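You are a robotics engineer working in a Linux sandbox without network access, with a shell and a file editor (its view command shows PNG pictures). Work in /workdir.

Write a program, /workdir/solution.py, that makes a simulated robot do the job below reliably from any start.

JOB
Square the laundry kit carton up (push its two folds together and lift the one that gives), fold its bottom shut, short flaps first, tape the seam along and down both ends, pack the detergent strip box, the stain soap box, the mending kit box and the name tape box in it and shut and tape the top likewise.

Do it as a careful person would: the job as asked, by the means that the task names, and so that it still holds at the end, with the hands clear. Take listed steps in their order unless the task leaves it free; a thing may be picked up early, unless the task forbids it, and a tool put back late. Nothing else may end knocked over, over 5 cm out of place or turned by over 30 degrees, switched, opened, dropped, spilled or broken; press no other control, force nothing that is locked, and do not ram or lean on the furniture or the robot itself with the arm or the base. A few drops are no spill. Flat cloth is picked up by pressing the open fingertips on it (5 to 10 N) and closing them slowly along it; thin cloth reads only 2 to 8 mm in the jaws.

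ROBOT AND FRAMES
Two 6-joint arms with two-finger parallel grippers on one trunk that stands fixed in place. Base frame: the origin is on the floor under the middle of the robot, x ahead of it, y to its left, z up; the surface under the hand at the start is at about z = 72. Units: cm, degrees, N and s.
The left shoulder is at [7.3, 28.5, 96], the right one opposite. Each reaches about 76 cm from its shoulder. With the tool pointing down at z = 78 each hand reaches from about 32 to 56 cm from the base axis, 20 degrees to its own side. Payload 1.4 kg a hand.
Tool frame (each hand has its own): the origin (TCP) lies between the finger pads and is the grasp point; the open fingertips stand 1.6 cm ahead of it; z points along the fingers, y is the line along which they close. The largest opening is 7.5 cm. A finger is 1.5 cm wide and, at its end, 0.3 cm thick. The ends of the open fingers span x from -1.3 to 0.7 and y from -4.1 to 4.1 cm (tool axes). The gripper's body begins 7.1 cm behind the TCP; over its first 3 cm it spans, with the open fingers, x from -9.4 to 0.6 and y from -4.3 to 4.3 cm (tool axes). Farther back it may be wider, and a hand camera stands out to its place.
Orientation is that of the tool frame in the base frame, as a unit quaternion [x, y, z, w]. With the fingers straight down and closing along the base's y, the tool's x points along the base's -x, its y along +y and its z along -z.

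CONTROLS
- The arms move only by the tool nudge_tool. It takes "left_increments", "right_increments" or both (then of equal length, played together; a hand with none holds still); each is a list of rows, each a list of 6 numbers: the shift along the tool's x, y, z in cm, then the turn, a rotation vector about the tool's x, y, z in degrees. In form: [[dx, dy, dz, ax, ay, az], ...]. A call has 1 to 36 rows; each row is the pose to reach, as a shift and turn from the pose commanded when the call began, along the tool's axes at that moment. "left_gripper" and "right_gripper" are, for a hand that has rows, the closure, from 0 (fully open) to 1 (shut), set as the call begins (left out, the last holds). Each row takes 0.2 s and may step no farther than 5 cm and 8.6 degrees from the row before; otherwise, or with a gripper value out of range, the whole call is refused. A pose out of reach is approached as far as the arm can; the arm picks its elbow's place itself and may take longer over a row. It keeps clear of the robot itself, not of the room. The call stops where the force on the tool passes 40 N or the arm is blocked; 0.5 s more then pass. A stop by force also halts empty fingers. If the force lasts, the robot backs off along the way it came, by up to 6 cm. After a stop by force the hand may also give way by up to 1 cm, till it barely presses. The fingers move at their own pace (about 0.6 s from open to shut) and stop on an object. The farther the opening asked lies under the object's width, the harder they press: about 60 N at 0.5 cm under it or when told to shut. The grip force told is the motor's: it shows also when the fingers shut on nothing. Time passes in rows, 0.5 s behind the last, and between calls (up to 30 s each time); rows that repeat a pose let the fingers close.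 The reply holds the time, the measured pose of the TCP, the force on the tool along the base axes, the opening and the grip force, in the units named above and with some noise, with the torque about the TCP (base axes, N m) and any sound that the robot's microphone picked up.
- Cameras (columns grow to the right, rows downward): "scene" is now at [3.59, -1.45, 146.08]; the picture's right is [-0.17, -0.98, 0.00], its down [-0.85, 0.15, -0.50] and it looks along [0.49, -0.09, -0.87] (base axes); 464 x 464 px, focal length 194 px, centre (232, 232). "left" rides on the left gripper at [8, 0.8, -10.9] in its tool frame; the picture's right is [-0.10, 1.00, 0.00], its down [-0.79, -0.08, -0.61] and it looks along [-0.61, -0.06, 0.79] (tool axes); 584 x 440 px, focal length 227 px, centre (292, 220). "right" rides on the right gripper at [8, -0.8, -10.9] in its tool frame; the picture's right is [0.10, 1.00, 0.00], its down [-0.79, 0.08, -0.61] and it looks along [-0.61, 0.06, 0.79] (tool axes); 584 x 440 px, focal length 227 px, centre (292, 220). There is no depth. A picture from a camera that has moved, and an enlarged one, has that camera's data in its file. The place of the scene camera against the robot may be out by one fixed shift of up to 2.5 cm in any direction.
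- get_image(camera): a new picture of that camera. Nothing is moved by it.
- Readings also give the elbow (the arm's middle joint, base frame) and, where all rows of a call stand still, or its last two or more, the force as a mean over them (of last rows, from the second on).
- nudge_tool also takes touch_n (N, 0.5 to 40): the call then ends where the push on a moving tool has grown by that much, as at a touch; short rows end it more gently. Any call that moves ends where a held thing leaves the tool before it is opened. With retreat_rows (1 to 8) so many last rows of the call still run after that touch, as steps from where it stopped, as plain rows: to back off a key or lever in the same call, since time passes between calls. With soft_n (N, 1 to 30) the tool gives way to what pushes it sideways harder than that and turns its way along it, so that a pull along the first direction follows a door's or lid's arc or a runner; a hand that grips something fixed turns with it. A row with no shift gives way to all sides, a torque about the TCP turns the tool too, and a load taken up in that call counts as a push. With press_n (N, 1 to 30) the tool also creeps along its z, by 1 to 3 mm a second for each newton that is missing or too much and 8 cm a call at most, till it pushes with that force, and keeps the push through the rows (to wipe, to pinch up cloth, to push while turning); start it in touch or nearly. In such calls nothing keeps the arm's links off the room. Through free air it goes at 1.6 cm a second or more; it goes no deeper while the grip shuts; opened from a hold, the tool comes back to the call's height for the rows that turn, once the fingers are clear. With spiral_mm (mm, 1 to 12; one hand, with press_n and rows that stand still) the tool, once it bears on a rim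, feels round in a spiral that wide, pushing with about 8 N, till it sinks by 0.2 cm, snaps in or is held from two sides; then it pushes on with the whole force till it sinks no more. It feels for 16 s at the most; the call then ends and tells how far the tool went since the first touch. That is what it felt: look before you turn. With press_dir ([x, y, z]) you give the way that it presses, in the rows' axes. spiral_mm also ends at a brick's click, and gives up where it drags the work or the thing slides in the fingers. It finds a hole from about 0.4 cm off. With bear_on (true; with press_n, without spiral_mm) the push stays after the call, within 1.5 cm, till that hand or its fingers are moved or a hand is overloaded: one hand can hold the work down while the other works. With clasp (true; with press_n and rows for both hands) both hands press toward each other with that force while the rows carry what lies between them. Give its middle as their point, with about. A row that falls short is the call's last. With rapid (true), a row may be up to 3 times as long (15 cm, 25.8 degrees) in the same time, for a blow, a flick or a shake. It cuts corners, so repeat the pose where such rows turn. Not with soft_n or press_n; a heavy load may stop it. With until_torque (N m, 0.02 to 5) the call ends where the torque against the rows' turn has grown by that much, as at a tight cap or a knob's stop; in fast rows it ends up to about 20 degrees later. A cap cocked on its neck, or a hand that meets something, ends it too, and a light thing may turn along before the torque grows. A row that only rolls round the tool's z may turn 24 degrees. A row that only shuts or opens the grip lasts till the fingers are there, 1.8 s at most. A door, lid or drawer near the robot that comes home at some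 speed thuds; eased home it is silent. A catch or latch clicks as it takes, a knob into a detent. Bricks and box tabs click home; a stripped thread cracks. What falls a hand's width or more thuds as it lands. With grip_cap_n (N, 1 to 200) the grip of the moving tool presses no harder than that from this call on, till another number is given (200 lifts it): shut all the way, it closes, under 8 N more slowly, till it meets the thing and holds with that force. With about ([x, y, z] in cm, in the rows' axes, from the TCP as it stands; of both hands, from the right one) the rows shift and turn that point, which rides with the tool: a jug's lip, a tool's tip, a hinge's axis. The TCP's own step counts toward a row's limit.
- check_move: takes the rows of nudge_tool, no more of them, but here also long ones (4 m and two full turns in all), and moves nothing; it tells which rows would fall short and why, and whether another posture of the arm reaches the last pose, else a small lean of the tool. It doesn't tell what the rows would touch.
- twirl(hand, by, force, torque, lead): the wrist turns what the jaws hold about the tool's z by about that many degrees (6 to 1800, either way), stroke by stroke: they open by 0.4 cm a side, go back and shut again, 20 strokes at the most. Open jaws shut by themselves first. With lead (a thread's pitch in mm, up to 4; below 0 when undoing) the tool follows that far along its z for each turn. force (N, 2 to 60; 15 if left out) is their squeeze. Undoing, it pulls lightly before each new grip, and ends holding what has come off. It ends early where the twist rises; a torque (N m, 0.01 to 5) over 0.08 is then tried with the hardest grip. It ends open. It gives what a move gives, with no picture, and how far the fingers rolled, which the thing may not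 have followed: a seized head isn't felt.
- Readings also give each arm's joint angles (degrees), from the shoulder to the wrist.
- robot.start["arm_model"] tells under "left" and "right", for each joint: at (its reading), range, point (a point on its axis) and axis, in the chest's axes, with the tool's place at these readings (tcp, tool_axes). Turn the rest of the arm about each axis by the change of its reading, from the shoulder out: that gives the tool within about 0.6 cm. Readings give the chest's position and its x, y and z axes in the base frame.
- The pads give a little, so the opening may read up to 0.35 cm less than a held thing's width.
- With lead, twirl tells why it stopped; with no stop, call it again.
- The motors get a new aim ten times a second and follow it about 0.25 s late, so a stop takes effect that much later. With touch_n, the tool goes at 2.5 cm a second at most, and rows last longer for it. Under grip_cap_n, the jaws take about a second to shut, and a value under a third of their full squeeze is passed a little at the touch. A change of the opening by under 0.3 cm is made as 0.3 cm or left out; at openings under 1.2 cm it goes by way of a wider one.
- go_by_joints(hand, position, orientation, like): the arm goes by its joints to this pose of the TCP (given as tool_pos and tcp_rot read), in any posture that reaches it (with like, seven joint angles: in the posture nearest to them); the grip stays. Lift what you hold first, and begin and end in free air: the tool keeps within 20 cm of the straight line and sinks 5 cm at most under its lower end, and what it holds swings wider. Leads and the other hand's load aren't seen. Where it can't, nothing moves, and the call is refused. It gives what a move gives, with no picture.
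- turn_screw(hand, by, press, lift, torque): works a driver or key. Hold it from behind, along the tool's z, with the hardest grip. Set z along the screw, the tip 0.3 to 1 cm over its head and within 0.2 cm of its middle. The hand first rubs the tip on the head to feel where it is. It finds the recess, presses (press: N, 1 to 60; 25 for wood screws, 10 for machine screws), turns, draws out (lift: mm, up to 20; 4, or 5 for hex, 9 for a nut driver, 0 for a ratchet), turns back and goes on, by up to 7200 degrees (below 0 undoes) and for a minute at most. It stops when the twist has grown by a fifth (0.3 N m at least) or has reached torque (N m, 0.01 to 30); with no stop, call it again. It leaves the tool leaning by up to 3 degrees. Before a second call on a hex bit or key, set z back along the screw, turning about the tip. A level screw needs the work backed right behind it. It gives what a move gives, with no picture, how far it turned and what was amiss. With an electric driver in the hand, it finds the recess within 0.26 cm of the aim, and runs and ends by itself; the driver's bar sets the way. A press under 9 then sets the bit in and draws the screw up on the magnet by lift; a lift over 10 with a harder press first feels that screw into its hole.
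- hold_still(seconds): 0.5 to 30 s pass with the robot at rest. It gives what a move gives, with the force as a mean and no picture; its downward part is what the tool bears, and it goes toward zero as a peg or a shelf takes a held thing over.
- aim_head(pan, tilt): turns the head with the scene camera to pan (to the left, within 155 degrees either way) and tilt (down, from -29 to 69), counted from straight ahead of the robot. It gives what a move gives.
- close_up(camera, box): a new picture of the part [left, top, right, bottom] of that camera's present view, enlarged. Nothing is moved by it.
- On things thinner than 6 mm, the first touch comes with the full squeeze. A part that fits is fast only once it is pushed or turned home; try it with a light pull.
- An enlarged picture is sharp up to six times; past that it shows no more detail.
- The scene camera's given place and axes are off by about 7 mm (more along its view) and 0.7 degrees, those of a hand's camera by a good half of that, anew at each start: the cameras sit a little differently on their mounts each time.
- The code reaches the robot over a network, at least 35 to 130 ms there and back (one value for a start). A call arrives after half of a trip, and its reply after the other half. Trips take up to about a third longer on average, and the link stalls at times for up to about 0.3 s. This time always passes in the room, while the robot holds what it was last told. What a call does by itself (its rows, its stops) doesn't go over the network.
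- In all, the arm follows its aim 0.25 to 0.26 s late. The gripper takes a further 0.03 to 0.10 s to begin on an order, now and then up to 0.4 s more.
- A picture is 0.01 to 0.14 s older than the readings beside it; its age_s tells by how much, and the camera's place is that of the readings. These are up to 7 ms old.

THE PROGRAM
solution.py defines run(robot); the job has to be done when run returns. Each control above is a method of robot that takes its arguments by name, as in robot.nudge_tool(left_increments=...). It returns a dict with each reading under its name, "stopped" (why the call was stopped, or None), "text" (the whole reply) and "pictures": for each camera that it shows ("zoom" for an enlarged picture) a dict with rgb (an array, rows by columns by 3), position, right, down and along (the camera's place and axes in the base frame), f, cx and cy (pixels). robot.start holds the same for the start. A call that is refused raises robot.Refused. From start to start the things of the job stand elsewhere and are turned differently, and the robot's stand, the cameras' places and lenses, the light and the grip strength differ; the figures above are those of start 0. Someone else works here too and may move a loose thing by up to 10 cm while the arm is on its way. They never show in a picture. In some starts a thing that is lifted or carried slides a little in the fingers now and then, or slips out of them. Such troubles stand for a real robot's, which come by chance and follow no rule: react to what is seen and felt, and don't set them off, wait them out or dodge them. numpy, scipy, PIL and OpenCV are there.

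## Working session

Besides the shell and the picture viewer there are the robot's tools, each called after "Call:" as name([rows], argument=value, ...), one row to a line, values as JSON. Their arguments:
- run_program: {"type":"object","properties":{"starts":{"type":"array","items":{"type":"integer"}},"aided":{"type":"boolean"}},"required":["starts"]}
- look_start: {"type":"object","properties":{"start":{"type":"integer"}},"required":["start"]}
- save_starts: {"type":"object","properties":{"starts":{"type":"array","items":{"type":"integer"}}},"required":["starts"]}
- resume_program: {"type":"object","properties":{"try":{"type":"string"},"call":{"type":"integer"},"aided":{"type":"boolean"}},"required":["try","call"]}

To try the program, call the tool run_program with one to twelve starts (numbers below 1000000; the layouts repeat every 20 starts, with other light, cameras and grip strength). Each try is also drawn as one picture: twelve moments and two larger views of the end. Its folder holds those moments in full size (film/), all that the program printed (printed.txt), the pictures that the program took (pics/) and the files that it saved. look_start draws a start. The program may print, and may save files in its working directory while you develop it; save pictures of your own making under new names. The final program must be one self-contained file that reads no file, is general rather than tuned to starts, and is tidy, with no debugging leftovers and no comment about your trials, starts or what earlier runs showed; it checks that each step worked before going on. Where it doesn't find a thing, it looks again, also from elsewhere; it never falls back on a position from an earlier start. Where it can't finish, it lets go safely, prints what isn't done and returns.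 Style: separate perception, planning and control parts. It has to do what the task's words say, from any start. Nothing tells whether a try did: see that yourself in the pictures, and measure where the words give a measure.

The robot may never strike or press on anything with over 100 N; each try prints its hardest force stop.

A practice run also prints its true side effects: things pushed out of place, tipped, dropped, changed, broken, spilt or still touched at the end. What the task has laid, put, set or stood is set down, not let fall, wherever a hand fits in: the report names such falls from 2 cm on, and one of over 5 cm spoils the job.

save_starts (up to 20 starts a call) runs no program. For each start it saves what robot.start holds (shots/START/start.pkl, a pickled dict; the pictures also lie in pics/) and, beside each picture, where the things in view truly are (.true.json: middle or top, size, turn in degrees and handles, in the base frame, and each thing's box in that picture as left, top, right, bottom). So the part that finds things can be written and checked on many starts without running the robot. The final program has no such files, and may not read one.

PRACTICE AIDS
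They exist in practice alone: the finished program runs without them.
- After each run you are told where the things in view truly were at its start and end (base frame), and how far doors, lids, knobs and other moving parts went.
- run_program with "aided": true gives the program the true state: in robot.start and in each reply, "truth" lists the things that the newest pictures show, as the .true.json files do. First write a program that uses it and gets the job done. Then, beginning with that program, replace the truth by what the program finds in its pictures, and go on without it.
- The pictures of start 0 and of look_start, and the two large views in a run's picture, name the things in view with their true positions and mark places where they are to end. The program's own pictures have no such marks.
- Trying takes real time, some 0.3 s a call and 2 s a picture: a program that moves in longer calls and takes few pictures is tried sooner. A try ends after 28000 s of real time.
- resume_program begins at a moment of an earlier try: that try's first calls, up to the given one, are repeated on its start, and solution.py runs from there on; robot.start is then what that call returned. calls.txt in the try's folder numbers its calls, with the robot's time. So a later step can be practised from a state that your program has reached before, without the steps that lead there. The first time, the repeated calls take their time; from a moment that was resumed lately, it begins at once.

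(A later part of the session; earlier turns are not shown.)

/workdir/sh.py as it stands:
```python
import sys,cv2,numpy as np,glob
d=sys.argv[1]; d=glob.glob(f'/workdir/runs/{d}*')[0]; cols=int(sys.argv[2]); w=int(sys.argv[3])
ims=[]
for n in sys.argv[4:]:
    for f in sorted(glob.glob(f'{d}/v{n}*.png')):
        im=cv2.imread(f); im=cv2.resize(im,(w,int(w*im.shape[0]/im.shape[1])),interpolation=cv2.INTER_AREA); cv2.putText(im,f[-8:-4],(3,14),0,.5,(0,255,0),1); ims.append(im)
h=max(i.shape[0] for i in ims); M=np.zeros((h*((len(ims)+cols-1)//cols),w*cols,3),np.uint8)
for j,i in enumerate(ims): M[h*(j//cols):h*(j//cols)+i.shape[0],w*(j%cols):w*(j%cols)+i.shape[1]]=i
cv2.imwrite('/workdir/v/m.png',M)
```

```bash
cd /workdir && cat lib/c_see.py
```

```text
# ======================================================================================
# Perception: pictures, and models fitted to their edges
# ======================================================================================

def band(value, low, high, soft):
    return np.clip(np.minimum(value - low, high - value) / soft + 0.5, 0, 1)


def camera_pose(picture):
    return pose(squared(np.column_stack([picture['right'], picture['down'], picture['along']])), picture['position'])


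def hidden(eye, points, T, half):
    """Which points lie behind one of some boxes, seen from the eye."""
    origin = (eye - T[:, :3, 3])[:, None] @ T[:, :3, :3]
    way = unit(points - eye) @ T[:, :3, :3] + 1e-9
    a, b = (0.03 - half[:, None] - origin) / way, (half[:, None] - 0.03 - origin) / way
    enter, leave = np.minimum(a, b).max(-1), np.maximum(a, b).min(-1)
    return ((enter < leave) & (enter > 0) & (enter < np.linalg.norm(points - eye, axis=-1) - 0.25)).any(0)


class View:
    """A picture with its camera; `robot` lists clusters of balls that may hide things."""
    TURNS = 16
    DOUBT = np.array([0.2, 0.2, 0.2, 0.4, 0.4, 0.4])

    def __init__(self, picture, robot=(), T=None):
        self.rgb = np.ascontiguousarray(picture['rgb'], dtype=np.uint8)
        self.T = camera_pose(picture) if T is None else T
        self.f, self.centre = picture['f'], np.array([picture['cx'], picture['cy']]) - 0.5
        self.size = np.array(self.rgb.shape[1::-1])
        self.tone = cv2.GaussianBlur(np.log(self.rgb.astype(np.float32) + 40), (0, 0), 0.7)
        grid = np.stack(np.meshgrid(*(np.arange(1.5, n, 4) for n in self.size)), -1)
        covered = hidden(self.T[:3, 3], self.T[:3, 3] + 500 * self.rays(grid.reshape(-1, 2)), PLATFORM.T[None], PLATFORM.half[None])
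        self.clear = cv2.resize((~covered).reshape(grid.shape[:2]).astype(np.uint8), self.rgb.shape[1::-1])
        for balls in robot:
            self.blot(balls)
        self.clear = cv2.erode(self.clear, np.ones((7, 7), np.uint8), borderValue=0)
        self.doubt = self.DOUBT
        self.coupling = None
        self.cache, self.maps = {}, {}

    def blot(self, balls):
        ring = np.array([[cos(a), sin(a), 0] for a in range(0, 360, 30)])
        p = apply(inv(self.T), balls[:, :3])
        ahead = p[:, 2] > 1.5
        if ahead.any():
            p = (p[ahead, None] + ring * balls[ahead, 3, None, None] * 1.1).reshape(-1, 3)
            pixels = np.clip(p[:, :2] / p[:, 2:] * self.f + self.centre, -4000, 4000)
            cv2.fillConvexPoly(self.clear, cv2.convexHull(pixels.astype(np.int32)), 0)

    def project(self, points, T=None):
        p = apply(inv(self.T if T is None else T), points)
        return p[..., :2] / np.maximum(p[..., 2:], 1e-3) * self.f + self.centre

    def look_up(self, image, pixels, *layer):
        u = np.clip(np.rint(pixels), 0, self.size - 1).astype(int)
        return image[(*layer, u[..., 1], u[..., 0])]

    def rays(self, pixels):
        d = (np.asarray(pixels, float) - self.centre) / self.f
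        return unit(np.concatenate([d, np.ones(d.shape[:-1] + (1,))], -1)) @ self.T[:3, :3].T

    def shows(self, points):
        """Which points are in the picture and not behind the robot."""
        return self.look_up(self.clear, self.project(points)) > 0

    def scale(self, point):
        """Pixels per cm at a point."""
        return self.f / max(np.linalg.norm(np.asarray(point) - self.T[:3, 3]), 5.0)

    def colour(self, names):
        """For each pixel, how well it has one of the named colours (0 to 1)."""
        if 'hsv' not in self.cache:
            rgb = cv2.GaussianBlur(self.rgb.astype(np.float32), (0, 0), 0.8) + 1
            top = rgb.max(-1)
            grey = rgb[(rgb.min(-1) > 0.75 * top) & (top > 35) & (top < 245)]
            if len(grey) > 500:
                rgb /= np.median(grey / grey.mean(1, keepdims=True), 0)
            self.cache['hsv'] = cv2.split(cv2.cvtColor(rgb / 255, cv2.COLOR_RGB2HSV))
        hue, sat, val = self.cache['hsv']
        for name in names:
            if name not in self.cache:
                (h0, h1), sats, vals = PALETTE[name]
                self.cache[name] = (band((hue - h0 + 20) % 360 - 20, 0, h1 - h0, 5) if h1 > h0 else 1) * \
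                    band(sat, *sats, 0.08) * band(val, *vals, 0.06)
        return np.max([self.cache[name] for name in names], 0)

    def evidence(self, colours, reach):
        """Maps (0 to 255), one for each way that an outline's outside can face, of an edge within `reach` pixels that has
        the colours on its inside; the last map is that of the colours."""
        key = (colours, reach)
        if key not in self.maps:
            if 'edges' not in self.cache:
                gx, gy = (cv2.Sobel(self.tone, cv2.CV_32F, i, 1 - i, scale=0.125) for i in (1, 0))
                xx, yy, xy = (gx * gx).sum(-1), (gy * gy).sum(-1), (gx * gy).sum(-1)
                size = np.sqrt((xx - yy) ** 2 + 4 * xy * xy) + 1e-9
                self.cache['edges'] = np.clip((np.sqrt(size) - 0.012) / 0.05, 0, 1), (xx - yy) / size, 2 * xy / size
            strength, c2, s2 = self.cache['edges']
            inside, maps = self.colour(colours), []
            disc = cv2.getStructuringElement(cv2.MORPH_ELLIPSE, (2 * reach + 1,) * 2)
            for angle in np.arange(self.TURNS) * 360 / self.TURNS:
                fitting = np.clip((c2 * cos(2 * angle) + s2 * sin(2 * angle) - 0.6) / 0.25, 0, 1)
                behind = np.roll(inside, (round(3 * sin(angle)), round(3 * cos(angle))), (0, 1))
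                edges = cv2.blur((strength * fitting * behind).astype(np.float32), (3, 3))
                maps.append(cv2.blur(cv2.dilate(np.minimum(1.5 * edges, 1), disc), (reach | 1,) * 2))
            self.maps = {**dict(list(self.maps.items())[-1:]), key: (255 * np.array(maps + [inside])).astype(np.uint8)}
        return self.maps[key]

    def edges(self, pixels, normals, reach):
        """How far along each normal the nearest clear edge lies, and how clear it is."""
        steps = np.arange(-reach - 2, reach + 3, dtype=np.float32)
        across = pixels[:, None] + normals[:, None] * steps[:, None]
        profile = 0
        for side in (-2.5, -1.2, 0, 1.2, 2.5):
            grid = (across + side * normals[:, None, ::-1] * [1, -1]).astype(np.float32)
            profile = profile + cv2.remap(self.tone, grid, None, cv2.INTER_LINEAR, borderMode=cv2.BORDER_REPLICATE) / 5
        slope = np.linalg.norm(profile[:, 2:] - profile[:, :-2], axis=-1) / 2
        a, b, c = slope[:, :-2], slope[:, 1:-1], slope[:, 2:]
        clear = np.clip(b - 0.008, 0, None) / (b + 0.04) * ((b >= a) & (b > c))
        best = np.arange(len(pixels)), np.argmax(clear * np.exp(-(steps[2:-2] / reach) ** 2), 1)
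        fine = (a[best] - c[best]) / (2 * np.minimum(a[best] + c[best] - 2 * b[best], -1e-6))
        return steps[2:-2][best[1]] + np.clip(fine, -0.5, 0.5), clear[best]


PALETTE = {'dark': ((0, 0), (-1, 0.3), (-1, 0.52)),
           'card': ((22, 48), (0.27, 0.8), (0.1, 2)),
           'amber': ((20, 44), (0.62, 2), (0.12, 2)),
           'red': ((340, 372), (0.22, 2), (0.15, 2)),
           'yellow': ((43.5, 66), (0.33, 2), (0.15, 2)),
           'teal': ((165, 198), (0.22, 2), (0.1, 2)),
           'blue': ((208, 240), (0.28, 2), (0.12, 2))}

BOX_EDGES = [(axis, (axis + 1) % 3, (axis + 2) % 3, a, b) for axis in range(3) for a in (-1, 1) for b in (-1, 1)]


class Outline:
    """Points on the edges and faces of a shape that a view shows; they ride on the shape's parts."""

    def __init__(self, shape, view, others=(), spacing=1.0, whole=False):
        T, half = shape.parts()
        eye, step = view.T[:3, 3], shape.SPACING * spacing
        rings, edges, faces = shape.rings(), [], []
        for i in set(range(len(T))) - {ring[0] for ring in rings}:
            local, h = apply(inv(T[i]), eye), half[i]
            for k, m, n, a, b in BOX_EDGES:
                facing = int(a * local[m] > h[m]) + int(b * local[n] > h[n])
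                if h[k] > 0.5 and (facing == 1 or (facing == 2 and min(h[m], h[n]) > 0.5)):
                    count = max(1, round(2 * h[k] / step))
                    rows = np.zeros((count, 10))
                    rows[:, 1 + k] = (np.arange(count) + 0.5) / count * 2 * (h[k] - 0.2) - (h[k] - 0.2)
                    rows[:, 0], rows[:, 1 + m], rows[:, 1 + n], rows[:, 4 + k] = i, a * h[m], b * h[n], 1
                    rows[:, 7 + m], rows[:, 7 + n] = a * h[m], b * h[n]
                    edges.append(rows)
            k = int(np.argmin(h))
            grid = np.array([[a, b] for a in (-0.7, 0, 0.7) for b in (-0.7, 0, 0.7)])
            faces.append(np.column_stack([np.full(9, i), np.insert(grid, k, np.sign(local[k]), 1) * h]))
        for i, height, radius in rings:
            angles = np.linspace(0, 360, round(6.3 * radius / step), endpoint=False)
            edges.append([[i, radius * cos(a), radius * sin(a), height, -sin(a), cos(a), 0, cos(a), sin(a), 0] for a in angles])
        hiding = [np.concatenate(each) for each in zip((T, half), *(other.parts() for other in others))]

        def visible(rows):
            points = self.on(T, rows)
            return rows[~hidden(eye, points, *hiding) & (whole | view.shows(points))]

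        self.edge, self.face = visible(np.vstack(edges)), visible(np.vstack(faces))
        self.points, self.inner = self.on(T, self.edge), self.on(T, self.face)
        turn = T[self.edge[:, 0].astype(int), :3, :3]
        self.along, self.out = ((turn @ self.edge[:, k:k + 3, None])[..., 0] for k in (4, 7))
        self.pixels = view.project(self.points)
        self.normals = self.facing(view, self.points, self.along, unit(self.out))

    @staticmethod
    def on(T, rows):
        T = T[rows[:, 0].astype(int)]
        return (T[:, :3, :3] @ rows[:, 1:4, None])[..., 0] + T[:, :3, 3]

    @staticmethod
    def facing(view, points, along, out):
        pixels = view.project(points)
        normals = unit((view.project(points + 0.1 * along) - pixels + 1e-9)[..., ::-1] * [1, -1])
        return normals * np.where(((view.project(points + 0.1 * out) - pixels) * normals).sum(-1, keepdims=True) < 0, -1, 1)


def agreement(shape, views, within, shifts=np.zeros((1, 3)), others=(), spacing=1.5, parts=None):
    """For each shift of a shape, the evidence summed over its visible points, and their number."""
    total, count = np.zeros(len(shifts)), np.zeros(len(shifts))
    for view in views:
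        line = Outline(shape, view, others, spacing, whole=True)
        reach = int(np.clip(2 ** round(math.log2(within * view.scale(shape.foot[:3, 3]))), 1, 16))
        maps = view.evidence(shape.COLOURS, reach)
        turn = np.rint(np.arctan2(line.normals[:, 1], line.normals[:, 0]) * View.TURNS / (2 * np.pi)).astype(int) % View.TURNS
        layers, points = np.concatenate([turn, np.full(len(line.inner), View.TURNS)]), np.vstack([line.points, line.inner])
        if parts is not None:
            chosen = np.isin(np.concatenate([line.edge[:, 0], line.face[:, 0]]), parts)
            layers, points = layers[chosen], points[chosen]
        pixels = view.project(points + shifts[:, None])
        seen = view.look_up(view.clear, pixels)
        total += (view.look_up(maps, pixels, layers) * seen).sum(1) / 255
        count += seen.sum(1)
    return total, count


def quality(shape, views, within=0.25, others=(), parts=None):
    """The mean evidence for a shape where it stands."""
    total, count = agreement(shape, views, within, others=others, spacing=1.0, parts=parts)
    return float(total[0] / (count[0] + 8))


def search(shape, views, span, turn, step, within=None, others=(), keep=1):
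    """The likeliest places for a shape within `span` cm (along its own x and y) and `turn` degrees of where it is."""
    axes = [np.linspace(-s, s, 2 * math.ceil(s / step) + 1) for s in np.broadcast_to(span, 2)]
    shifts = np.stack([*np.meshgrid(*axes), np.zeros((len(axes[1]), len(axes[0])))], -1).reshape(-1, 3) @ shape.foot[:3, :3].T
    radius = np.linalg.norm(shape.bounds()[1][:2])
    yaws = shape['yaw'] + np.linspace(-turn, turn, 2 * math.ceil(math.radians(turn) * radius / step / 1.5) + 1)
    merit = []
    for yaw in yaws:
        total, count = agreement(shape.changed(yaw=yaw), views, within or 0.7 * step, shifts, others, 2.0)
        merit.append(total - 0.35 * count)
    merit, found = np.array(merit), []
    for _ in range(keep):
        i, j = np.unravel_index(np.argmax(merit), merit.shape)
        found.append(shape.changed(x=shape['x'] + shifts[j, 0], y=shape['y'] + shifts[j, 1], yaw=yaws[i]))
        near = np.hypot(np.radians(yaws - yaws[i])[:, None] * radius / 1.5, np.linalg.norm(shifts - shifts[j], axis=1))
        merit[near < 2.5 * step] = -np.inf
    return found


def corrected(T, error):
    """A camera's pose after a shift and a turn, both along the base's axes."""
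    return pose(spun(error[3:]) @ T[:3, :3], T[:3, 3] + error[:3])


def refine(shapes, doubts, views, reaches=(8, 6, 4, 3, 2), others=(), common=(), errors=None):
    """Fit shapes to the edges in the views, each camera giving way within its doubt.

    `doubts` names each shape's free parameters with their spreads. `common` holds the spreads of errors that act on
    the cameras through their `coupling`. Returns the shapes, those errors and each camera's whole error."""
    free = [(i, name, spread) for i, doubt in enumerate(doubts) for name, spread in doubt.items()]
    spreads = np.concatenate([[spread for *_, spread in free], common] + [view.doubt for view in views])
    shared, n = slice(len(free), len(free) + len(common)), len(spreads)
    maps = np.zeros((len(views), 6, n))
    for v, view in enumerate(views):
        maps[v, :, shared.stop + 6 * v:shared.stop + 6 * v + 6] = np.eye(6)
        if len(common):
            maps[v, :, shared] = view.coupling
    change, given = np.zeros(n), [view.T for view in views]
    if errors is not None:
        change[shared.stop:] = np.ravel(errors)

    def moved():
        now = [shape.changed() for shape in shapes]
        for (i, name, _), amount in zip(free, change):
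            now[i].values[name] += amount
        return now

    for reach in reaches:
        now = moved()
        nudged = [now[i].changed(**{name: now[i][name] + 0.05}).parts()[0] for i, name, _ in free]
        rows, offsets, weights = [np.zeros((0, n))], [[]], [[]]
        for view, T, to_camera in zip(views, given, maps):
            view.T = corrected(T, to_camera @ change)
            for i, shape in enumerate(now):
                line = Outline(shape, view, [*now[:i], *now[i + 1:], *others])
                if not len(line.points):
                    continue

                def slope(points):
                    return ((view.project(points) - line.pixels) * line.normals).sum(-1) / 0.05

                turns = np.cross(math.radians(0.05) * np.eye(3)[:, None], line.points - view.T[:3, 3])
                J = np.vstack([slope(line.points - 0.05 * np.eye(3)[:, None]), slope(line.points - turns)]).T @ to_camera
                for k in range(len(free)):
                    if free[k][0] == i:
                        J[:, k] = slope(Outline.on(nudged[k], line.edge))
                offset, clear = view.edges(line.pixels, line.normals, reach)
                own = view.look_up(view.colour(shape.COLOURS), line.pixels + line.normals * (offset[:, None] - 2.5))
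                rows.append(J)
                offsets.append(offset)
                weights.append(clear * (0.15 + 0.85 * own))
            view.T = T
        J, offset, weight, step = np.vstack(rows), np.concatenate(offsets), np.concatenate(weights), np.zeros(n)
        for scale in (1.0, 0.6, 0.35, 0.3):
            width = max(scale * reach, 0.8)
            w = weight / (1 + ((offset - J @ step) / width) ** 2) ** 2 / (2 + width * width)
            step = np.linalg.solve((J.T * w) @ J + np.diag(spreads ** -2.0), (J.T * w) @ offset - change / spreads ** 2)
        change += step
    return moved(), change[shared], maps @ change


def unexplained(tries, part, view, board):
    """For shapes that differ in one part, how much of their colour shows beside each, where the board should."""
    T, half = (np.array(each) for each in zip(*(shape.parts() for shape in tries)))
    points = np.vstack([apply(at, half[0, part] * np.linspace([-0.8, 0, 0.7], [0.8, 0, 0.7], 4)) for at in T[:, part]])
    eye = view.T[:3, 3]
    floor = eye + (points - eye) * (BOARD_Z - eye[2]) / np.minimum(points[:, 2:] - eye[2], -0.1)
    backed = (np.abs(apply(inv(board.foot), floor)) < board.parts()[1] + Z).all(1) & view.shows(points)
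    colour = view.look_up(view.colour(tries[0].COLOURS), view.project(points)) * backed
    return np.array([colour @ ~hidden(eye, floor, at, size + 0.3) for at, size in zip(T, half)])


def scan(shape, name, values, views, part=None, board=None):
    """The shape with that value of one parameter which the views bear out best; it may be judged by one part alone."""
    tries = [shape.changed(**{name: value}) for value in values]
    sums = [agreement(each, views, 0.35, spacing=1.0, parts=part and [part]) for each in tries]
    merit = np.array([total[0] - 0.4 * count[0] for total, count in sums])
    if part:
        merit -= sum(unexplained(tries, part, view, board) for view in views)
    return tries[int(np.argmax(merit))]


def taped(lid, views):
    """The share of the far half of a shut lid's seam on which a band unlike the card is seen, on both flaps."""
    points = apply(lid, [[[x, y, PLY] for y in (-0.9, 0.9, -6, -5.2, -4.5, 4.5, 5.2, 6)] for x in np.linspace(1.5, 10.3, 12)])
    seen = np.zeros(len(points), bool)
    for view in views:
        lab = cv2.cvtColor(cv2.GaussianBlur(view.rgb, (0, 0), 1), cv2.COLOR_RGB2LAB)
        colours = view.look_up(lab, view.project(points)) * [0.4, 1, 1]
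        contrast = np.linalg.norm(colours[:, :2] - np.median(colours[:, 2:], 1, keepdims=True), axis=-1)
        seen |= (contrast.min(1) > 5.5) & view.shows(points).all(1)
    return seen.mean()


def fitted(shape, views, span, turn, others=(), **doubts):
    """A shape found within `span` cm and `turn` degrees of where it is expected, and the quality of the fit."""
    step = min(1.6, 1.6 * shape.SPACING)
    shape = search(shape, views, span, turn, step, others=others)[0]
    shape = search(shape, views, step, min(turn, 8), step / 3, others=others)[0]
    given = [view.T for view in views]
    (shape,), _, errors = refine([shape], [dict(x=1, y=1, yaw=4, **doubts)], views, (6, 5, 4, 3, 2), others)
    for view, error in zip(views, errors):
        view.T = corrected(view.T, error)
    rating = quality(shape, views, others=others)
    for view, T in zip(views, given):
        view.T = T
    return shape, rating
```

```bash
cd /workdir && cat lib/j_tape.py lib/m_job.py
```

```text
class Taping(Folding):
    """Working the tape gun with the right hand while the left one holds the flaps down."""
    CARRYING = pose(tool_down(0, 10), [-9.5, -2.6, 2.3])    # the hand's pose on the lying gun, to move it
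    WORKING = pose(tool_down(180, -25), [-10, -2.6, 2.3])  # and to tape with it
    WEIGHT, MASS_POINT = 4.7, np.array([-1.5, -1.2, 2.9])
    # The roller's way: how far along the seam and how high over the lid, the gun's slope, and the push along and up in N.
    STRIP = ((19, 5, 80, 0, 0), (16, -5, 84, 0, 0), (12.6, -5, 84, -5, 0), (12.6, -2.8, 82, -4, 1), (12.6, 1, 79, -2.2, 1),
             (10.7, 1.25, 76, -1, -7), (8, 1.25, 72, -1.5, -8), (4.5, 1.25, 67, -1, -8), (-5, 1.25, 55, -1.5, -8), (-5, 14, 55, 0, 0))

    def bearing(self, gun, hold, push=(0, 0, 0)):
        """The command that holds the gun at a pose against its weight and pushes with its roller."""
        kin, back = self.right.kin, inv(hold)
        return kin.straining(kin.straining(gun @ hold, self.WEIGHT * Z, apply(back, self.MASS_POINT)), push, apply(back, Gun.ROLLER))

    @staticmethod
    def gun_on(S, along, up, slope, aside=0.0):
        """The gun's pose with its roller at a place over the seam S."""
        u, v = cos(slope) * X - sin(slope) * Z, sin(slope) * X + cos(slope) * Z
        return S @ tip_at(np.column_stack([u, v, np.cross(u, v)]), [along, aside, PLY + up], Gun.ROLLER)

    def holding(self, S, yaw, lean, up=0.5, force=0.0, along=-7.0):
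        return self.left.kin.straining(S @ tip_at(tool_down(yaw, lean), [along, 0, up]), -force * Z)

    def taping_room(self, carton):
        """The room left when this carton is taped, and the left hand's turn and lean for it."""
        S, load = self.seam(carton), placed(inv(self.WORKING), Gun.BALLS)
        limits = dict(but=[self.carton, self.gun], touch=[Block(*carton.changed(**dict.fromkeys(Carton.UPPER, 90)).bounds())])
        _, right, _, q = self.ranked('right', variants(), lambda: [self.gun_on(S, *step[:3]) @ self.WORKING for step in self.STRIP],
                                     load=load, **limits)[0]
        _, left, choice, _ = self.ranked('left', variants((0, 10, -10), (45, 55, 35)), lambda *c: [self.holding(S, *c, 1.5), self.holding(S, *c, 7, 0, -11)],
                                         OPEN, avoid=[Cluster(self.right.kin.balls(q[7], 2.3, load))], **limits)[0]
        return min(left, right), choice

    def taping_spot(self):
        """The carton where it is best taped, with room to spin it."""
        middle = self.work_place()
        spots = [self.carton.changed(x=middle[0] + x, y=middle[1] + y, yaw=yaw)
                 for x in (0, -2.5, 2.5) for y in (0, -3, -6, 3) for yaw in (-42, -50, -58, -66)]

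        def merit(spot):
            spinning = min(self.clearance(spot.changed(yaw=yaw)) for yaw in range(0, 180, 30))
            return min(self.taping_room(spot)[0], 3.0) + min(spinning, 2.5) - 0.08 * math.dist(middle, spot.foot[:2, 3])

        return max(spots, key=merit)

    def gun_place(self, carton):
        """Where the gun can lie so that the right hand takes it both ways, clear of the spinning carton."""
        spinning = Cluster(np.array([[carton['x'], carton['y'], BOARD_Z + z, 15.0] for z in (0, 8, 16)]))
        options = []
        for x, y, yaw in itertools.product(range(-6, 13, 3), range(-39, -14, 3), range(0, 100, 8)):
            gun = Gun(*apply(self.board.foot, [x, y, 0])[:2], self.board['yaw'] + yaw)
            balls = placed(gun.foot, Gun.BALLS)
            over = (np.abs(apply(inv(self.board.foot), balls[2:, :3])[:, :2]) - (16, 43)).max()
            if over < 0 and spinning.distance(balls) > 0:
                options.append((0.01 * yaw + 0.04 * math.hypot(x - 4, y + 32) + 0.3 * max(0.0, 5 - spinning.distance(balls)), (gun,)))
        return self.plan('right', options, lambda gun: [shifted(gun.foot @ hold, up * Z) for hold in (self.CARRYING, self.WORKING) for up in (0, 9)],
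                         opening=5.5, but=[self.gun, self.carton], avoid=[spinning])[0]

    def find_gun(self):
        points = apply(self.gun.bounds()[0], CORNERS * (self.gun.bounds()[1] + [2, 3, 0]))
        views = [self.look_from('right', points, near=22, far=38), self.overview(points, 12)]
        self.gun = self.find(self.gun, 'right', 12, 30, [view for view in views if view is not None])

    def take_gun(self, hold):
        arm = self.right
        self.find_gun()
        T = self.gun.foot @ hold
        if self.ranked('right', variants(), lambda: [T, shifted(T, 8 * Z)], 6.0, but=[self.gun])[0][1] < -1.0:
            raise Upset('the tape gun cannot be taken where it lies')
        self.go('right', shifted(T, 8 * Z), 6.0)
        self.confirm(self.gun)
        self.move(right=shifted(T, 3 * Z), speed=10)
        self.servo(right=T, tries=2, speed=6)
        self.move(right=arm.aim, grip={'right': 0.0}, hold=4)
        if not 1.6 < arm.width < 3.0:
            self.release('right', 6.0, shifted(T, 9 * Z))
            raise Upset('the tape gun was not gripped')
        arm.held, arm.hold, arm.load, self.gun = self.gun, hold, placed(inv(hold), Gun.BALLS + [0, 0, 0, 0.7]), None
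        self.move(right=[self.bearing(shifted(arm.held.foot, up * Z), hold) for up in (1, 5)], speed=6)

    def release(self, side, opening, way):
        arm = self.arms[side]
        arm.held, arm.load = None, None
        self.move(**{side: arm.aim}, grip={side: opening}, grip_cap_n=200, hold=3)
        self.move(**{side: way}, speed=10)

    def lay_gun(self, gun):
        hold = self.right.hold
        self.go('right', self.bearing(shifted(gun.foot, 6 * Z), hold), speed=15)
        self.move(right=self.bearing(shifted(gun.foot, 2.5 * Z), hold), speed=8)
        self.servo(right=shifted(gun.foot @ hold, 1.5 * Z), tries=1, speed=6)
        self.move(right=[self.bearing(gun.foot, hold), gun.foot @ hold], speed=2, hold=1)
        self.gun = gun.changed()
        self.release('right', 6.0, shifted(self.right.aim, 9 * Z))

    def move_gun(self, goal):
        """Bring the gun to a place, and see that it lies there."""
        for _ in range(3):
            distance, angle = gap(self.gun.foot, goal.foot)
            if distance < 2.8 and angle < 12:
                return
            self.take_gun(self.CARRYING)
            self.lay_gun(goal)
            self.find_gun()
        raise Failed('the tape gun does not get to its place')

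    def lay_strip(self, rack):
        """Lay one strip up the far end wall and along the seam, well past its middle; True if it came off the roll in one piece."""
        S, (_, choice), off = self.seam(), self.taping_room(self.carton), np.zeros(5)

        def roller(*steps):
            return [self.bearing(self.gun_on(S, *step[:3]), self.WORKING, S[:3, :3] @ (step[3], 0, step[4])) for step in steps + off]

        def rolled():
            return apply(inv(S) @ self.right.pose @ inv(self.WORKING), Gun.ROLLER)[::2] - (0, PLY)

        self.go('left', self.holding(S, *choice, 9), OPEN)
        self.confirm(self.carton)
        self.servo(self.holding(S, *choice, 5.5), tries=1)
        self.move([self.holding(S, *choice, 2), self.holding(S, *choice, 0.5, 8), self.holding(S, *choice, 0.5, 18)], speed=4, hold=1)
        self.left.busy, self.carton = True, self.carton.changed(**dict.fromkeys(Carton.UPPER, 90))
        self.take_gun(self.WORKING)
        self.go('right', *roller(self.STRIP[0]), speed=15)
        self.move(right=roller(self.STRIP[1]), speed=8, hold=2)
        self.move(right=roller(self.STRIP[2]), speed=3, hold=2)
        wall, self.heard = rolled()[0], []
        off[0] = np.clip(wall - self.STRIP[2][0], -1.5, 1.5)
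        self.move(right=roller(self.STRIP[3]), speed=3)
        for up in np.arange(-1.8, 4, 0.55):  # feel for the edge: a roller that flies over it breaks the tape
            self.move(right=roller((self.STRIP[4][0], up, *self.STRIP[4][2:])), speed=2, hold=1)
            print('  edge', round(up, 1), rolled(), self.heard[-1:])
            if rolled()[0] < wall - 0.9:
                break
        off[1] = np.clip(rolled()[1] - self.STRIP[5][1], -2, 2)
        self.move(right=roller(*self.STRIP[5:8]), speed=3, hold=1)
        print('  lid', rolled(), self.heard)
        whole = 'rip' in str(self.heard) and 'snap' not in str(self.heard) and rolled()[0] < self.STRIP[6][0]
        self.left.busy = False
        self.move([self.holding(S, *choice, 2.5), self.holding(S, *choice, 7, 0, -11)], speed=8)
        self.make_way('left', self.right.kin.balls(self.right.kin.solve(np.array(roller(*self.STRIP[7:]))), 2.3, self.right.load))
        if rolled()[0] < self.STRIP[6][0]:
            self.move(right=roller(self.STRIP[8]), speed=3, hold=1)
        self.move(right=roller((rolled()[0] - off[0], *self.STRIP[9][1:])), speed=6)
        self.lay_gun(rack)
        return whole

    def tape_end(self, spot, yaw, rack):
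        """Turn one end of the carton away from the robot and tape the seam from there."""
        self.move_gun(rack)
        self.shift_to(spot['x'], spot['y'], yaw)
        before, whole = self.carton.foot, self.lay_strip(rack)
        views = self.find_carton(self.carton, 4, 10)
        whole = whole and gap(before, self.carton.foot)[0] < 3
        for name in ('long+', 'long-'):
            self.carton = scan(self.carton, name, (90, 55), views)
        print('  taped', whole, round(taped(self.seam(), views), 2))
        if not whole or min(self.carton['long+'], self.carton['long-']) < 90 or taped(self.seam(), views) < 0.85:
            raise Upset('the tape does not lie as it should')


# ======================================================================================
# The job
# ======================================================================================

class Job(Packing):
    """The steps in their order, each begun afresh after an upset."""

    def __init__(self, robot):
        super().__init__(robot)
        self.home = None
        self.steps = [('find the things', self.begin),
                      ('square the carton up', self.square_up),
                      ('stand it on its top flaps', self.stand),
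                      ('fold the bottom shut', lambda: self.fold_shut(False)),
                      ('tape the bottom', self.tape),
                      ('turn the carton over', lambda: self.turn_over(self.work_place())),
                      ('pack the four boxes', self.fill),
                      ('fold the top shut', lambda: self.fold_shut(True)),
                      ('tape the top', self.tape),
                      ('put the tape gun back', self.finish)]

    def persist(self, step, *arguments):
        for self.upsets in range(5):
            try:
                if self.upsets:
                    self.let_go()
                    self.find_again()
                return step(*arguments)
            except Upset as upset:
                print(f'{upset}; trying again')
        raise Failed('it went wrong too often')

    def let_go(self):
        """Lift the hands, and put what they hold back where they took it."""
        self.move(*(shifted(arm.pose, 5 * Z * (arm.busy or arm.held is not None)) for arm in self.arms.values()), speed=8)
        for side, arm in self.arms.items():
            arm.busy, arm.astray = False, True
        for side, arm in self.arms.items():
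            thing = arm.held
            if thing is not None and arm.load is not None:
                try:
                    self.lay_gun(thing) if isinstance(thing, Gun) else self.set_down(side, thing)
                except Upset as upset:
                    print(upset)
            if arm.held is not None:
                below = (arm.pose @ inv(arm.hold))[:, 3]
                fallen = thing.changed(x=below[0], y=below[1])
                if isinstance(thing, Gun):
                    self.gun = fallen
                else:
                    self.packets[thing.name] = fallen
                self.release(side, OPEN, arm.aim)

    def find_again(self):
        if self.carton.stance == 'lying' and not self.carton['short+']:
            self.find_tube(self.carton, 10, 20)
        else:
            self.find_carton(self.carton, 8, 20)

    def begin(self):
        self.survey()
        self.home = self.gun.changed()

    def stand(self):
        if self.carton['spread'] < 80:
            self.square_up()
        self.stand_up(self.work_place())

    def tape(self):
        spot = self.taping_spot()
        rack = self.gun_place(spot)
        if self.carton.stance == 'upright':
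            rack = self.gun.changed()
        yaw = self.carton['yaw'] + wrapped(spot['yaw'] - self.carton['yaw'], 180)
        print('  tape', round(spot['x']), round(spot['y']), spot['yaw'], np.round(self.taping_room(spot)[0], 1), np.round(list(rack.values.values())))
        for turn in (0, -180):
            self.persist(self.tape_end, spot, yaw + turn, rack)

    def fill(self):
        side, spot = self.packing_spot()
        print('  fill', side, round(spot['x']), round(spot['y']), spot['yaw'])
        self.persist(self.shift_to, spot['x'], spot['y'], self.carton['yaw'] + wrapped(spot['yaw'] - self.carton['yaw'], 180))
        if self.carton['short+'] > -15:
            self.persist(self.open_wide)
        for name in Packet.KINDS:
            if name in self.packets:
                self.persist(self.pack, name, side, spot)

    def finish(self):
        self.move_gun(self.home)
        self.find_carton(self.carton)
        points = np.vstack([thing.corners() for thing in self.loose()])
        for side in self.arms:
            self.make_way(side, np.column_stack([points, np.zeros(len(points))]), 11)

    def work(self):
        try:
            while self.steps:
                self.persist(self.steps[0][1])
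                del self.steps[0]
        except Failed as failure:
            print(f'Stopped: {failure}. Not done: ' + '; '.join(name for name, _ in self.steps) + '.')
            self.let_go()
```

```bash
cd /workdir && cat lib/e_ctl.py; python3 sh.py 119_start32 4 380 226s 227l 232s 233l 408s 409l 410r 412s
```

```text
# ======================================================================================
# Control
# ======================================================================================

class Failed(Exception):
    """A step could not be done."""


class Upset(Failed):
    """A step has to be begun afresh: a thing was moved, has slipped or was in the way."""


class Refusal(Upset):
    """The robot did not take a call."""


class Arm:
    """One arm's state. Its poses are the true ones: `offsets` is what its joints stand off their readings."""

    def __init__(self, side, start):
        self.side, self.way = side, 1 if side == 'left' else -1
        self.kin = Kinematics(start['arm_model'][side], np.array(start['chest position']))
        self.offsets, self.busy, self.astray = np.zeros(6), False, False
        self.held, self.hold, self.load = None, None, None  # the thing as it lay, the hand's pose on it, balls that fill it
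        self.read(start)
        self.aim = self.pose.copy()
        self.mount = inv(self.pose) @ camera_pose(start['pictures'][side])

    def offset(self, T, sign):
        q = self.kin.solve(T)
        moved = self.kin.forward(np.nan_to_num(q) + sign * self.offsets)
        return np.where(np.isnan(q).any(-1)[..., None, None], T, moved)

    def calibrate(self, offsets, mount):
        aim, now = self.offset(np.array([self.aim, self.pose]), -1)
        self.kin.range = self.kin.range + offsets[:, None]
        self.offsets, self.q, self.mount = self.offsets + offsets, self.q + offsets, self.mount @ mount
        self.aim, self.pose = self.offset(np.array([aim, now]), 1)

    def read(self, reply):
        s = self.side
        self.pose = self.offset(pose(Rotation.from_quat(reply[s + '_tcp_rot']).as_matrix(), reply[s + '_tool_pos']), 1)
        self.force = np.array(reply[s + '_wrist_force'], float)
        self.width = reply[s + '_width']
        self.q = np.array(reply[s + '_joint angles'])[Kinematics.USED] + self.offsets

    @property
    def tip(self):
        return apply(self.pose, TIP)

    def balls(self):
        return self.kin.balls(self.q, self.width, self.load)


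class Rig:
    """The robot, commanded by absolute poses."""

    def __init__(self, robot):
        self.robot = robot
        self.left, self.right = Arm('left', robot.start), Arm('right', robot.start)
        self.arms = {'left': self.left, 'right': self.right}
        self.reply = robot.start
        self.heard = []

    def other(self, side):
        return self.right if side == 'left' else self.left

    def call(self, name, **arguments):
        try:
            reply = getattr(self.robot, name)(**arguments)
        except self.robot.Refused as refusal:
            raise Refusal(f'a call was refused ({refusal})') from None
        if 'left_tool_pos' in reply:
            self.reply = reply
            for arm in self.arms.values():
                arm.read(reply)
        if reply.get('heard'):
            self.heard.append(str(reply['heard']))
        return reply

    def jump(self, side, aim):
        """Send an arm in free air to a near pose by its joints; False if that is refused."""
        arm = self.arms[side]
        told = arm.offset(aim, -1)
        try:
            self.call('go_by_joints', hand=side, position=told[:3, 3].tolist(),
                      orientation=Rotation.from_matrix(told[:3, :3]).as_quat().tolist(), like=self.reply[side + '_joint angles'])
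        except Refusal:
            return False
        arm.aim, arm.astray = aim, False
        return True

    def settle(self, side):
        """After a stop, tell an arm in free air its aim afresh, so that the steps that follow count from a known pose."""
        arm = self.arms[side]
        if arm.astray or (arm.load is None and gap(arm.aim, arm.pose)[0] > 2.2):
            if not self.jump(side, arm.kin.reachable(shifted(arm.pose, 0.5 * Z))):
                arm.aim = arm.pose.copy()

    def wait(self, seconds):
        self.call('hold_still', seconds=seconds)

    def move(self, left=None, right=None, speed=15.0, spin=35.0, grip=None, hold=0, **options):
        """Run the hands through their waypoints together; returns why it stopped early, or None."""
        paths = {side: [self.arms[side].aim, *self.arms[side].kin.reachable(np.reshape(way, (-1, 4, 4)))]
                 for side, way in (('left', left), ('right', right)) if way is not None}
        legs = max(len(path) for path in paths.values())
        paths = {side: path + [path[-1]] * (legs - len(path)) for side, path in paths.items()}
        rows = {side: [] for side in paths}
        for i in range(1, legs):
            gaps = [gap(path[i - 1], path[i]) for path in paths.values()]
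            n = max(1, math.ceil(max(max(d / min(0.2 * speed, 4.5), a / min(0.2 * spin, 8.0)) for d, a in gaps) - 1e-6))
            for side, path in paths.items():
                rows[side] += [between(path[i - 1], path[i], (k + 1) / n) for k in range(n)]
        rows = {side: way + [way[-1]] * hold for side, way in rows.items()}
        total = len(next(iter(rows.values())))
        size = math.ceil(total / math.ceil(total / 36))
        for first in range(0, total, size):
            why = self.play({side: way[first:first + size] for side, way in rows.items()}, grip or {}, options)
            if why:
                return why
        return None

    def reach(self, **arguments):
        """A move that has to get through."""
        if self.move(**arguments):
            raise Upset('an arm was held up')

    def play(self, rows, grip, options):
        arguments = dict(options)
        for side, way in rows.items():
            told = self.arms[side].offset(np.array([self.arms[side].aim] + way), -1)
            for i in range(1, len(told)):
                excess = max(np.divide(gap(told[i - 1], told[i]), (4.9, 8.5)))
                if excess > 1:
                    told[i] = between(told[i - 1], told[i], 1 / excess)
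                    way[i - 1] = self.arms[side].offset(told[i], 1)
            steps = inv(told[0]) @ told[1:]
            arguments[side + '_increments'] = np.hstack([steps[:, :3, 3], rotvec(steps[:, :3, :3])]).round(3).tolist()
            if side in grip:
                arguments[side + '_gripper'] = float(np.clip(1 - grip[side] / OPEN, 0, 1))
        reply = self.call('nudge_tool', **arguments)
        short = [key for key in reply if 'out of reach' in key]
        if short:
            self.wait(0.6)
        for side, way in rows.items():
            arm = self.arms[side]
            if any(side in key for key in short):
                arm.aim, arm.astray = arm.pose.copy(), True
            elif reply['stopped']:
                arm.aim, arm.astray = self.aim_after_stop(arm, [arm.aim] + way, reply['stopped']), True
            else:
                arm.aim = way[-1]
        for arm in self.arms.values():
            gone = f'({arm.side} hand): the held thing left' in str(reply['stopped'])
            if arm.load is not None and (gone or arm.width < 1.0):
                arm.load = None
                raise Upset(f'the {arm.held.name} has slipped out of the fingers')
        return reply['stopped'] or (str(reply[short[0]]) if short else None)

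    @staticmethod
    def aim_after_stop(arm, rows, why):
        """After a touch the command lies on the rows, as far along as the tool got; else it lies at the tool."""
        if "on the row's line" not in why:
            return arm.pose.copy()
        last = min(int(re.search(r'row (\d+)', why).group(1)), len(rows) - 1)
        near = [between(rows[i], rows[i + 1], s) for i in range(max(0, last - 4), last) for s in np.linspace(0, 1, 21)]
        return min(near, key=lambda T: np.hypot(*np.multiply(gap(T, arm.pose), (1, 0.1))))

    def servo(self, left=None, right=None, tries=3, within=0.3, limit=22.0, sideways=False, **options):
        """Bring the soft arms to poses by adding their present lag to the command; True when they got there."""
        goals = {side: T for side, T in (('left', left), ('right', right)) if T is not None}
        for _ in range(tries):
            aims = {}
            for side, T in goals.items():
                arm = self.arms[side]
                lag = arm.aim[:3, 3] - arm.pose[:3, 3]
                if sideways:
                    lag[2] = np.clip(lag[2], -0.8, 1.2)
                aims[side] = pose(arm.aim[:3, :3] @ arm.pose[:3, :3].T @ T[:3, :3], T[:3, 3] + lag)
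            if self.move(**aims, **options):
                return False
            misses = [self.arms[side].tip - apply(T, TIP) for side, T in goals.items()]
            if max(np.linalg.norm(miss[:2] if sideways else miss) for miss in misses) < within:
                return True
            if max(np.linalg.norm(self.arms[side].force) for side in goals) > limit:
                break
        return False

    def march(self, left=None, right=None, limit=16.0):
        """Push through waypoints one by one, making up for the arms' lag; False if that took too much force."""
        ways = {side: way for side, way in (('left', left), ('right', right)) if way is not None}
        for goals in zip(*ways.values()):
            self.servo(**dict(zip(ways, goals)), tries=2, within=0.6, limit=limit, sideways=True, speed=4)
            if self.reply['stopped'] or max(np.linalg.norm(self.arms[side].force) for side in ways) > limit:
                return False
        return True

    def follow(self, side, postures, goal, **options):
        """Move one arm along straight lines of its joints to a pose."""
        kin, way = self.arms[side].kin, []
        for a, b in zip(postures, postures[1:]):
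            way += list(kin.forward(np.linspace(a, b, int(np.abs(b - a).max() / 5.5) + 2)[1:]))
        return self.move(**{side: way[:-1] + [goal]}, **{'speed': 22, 'spin': 42, **options})
```

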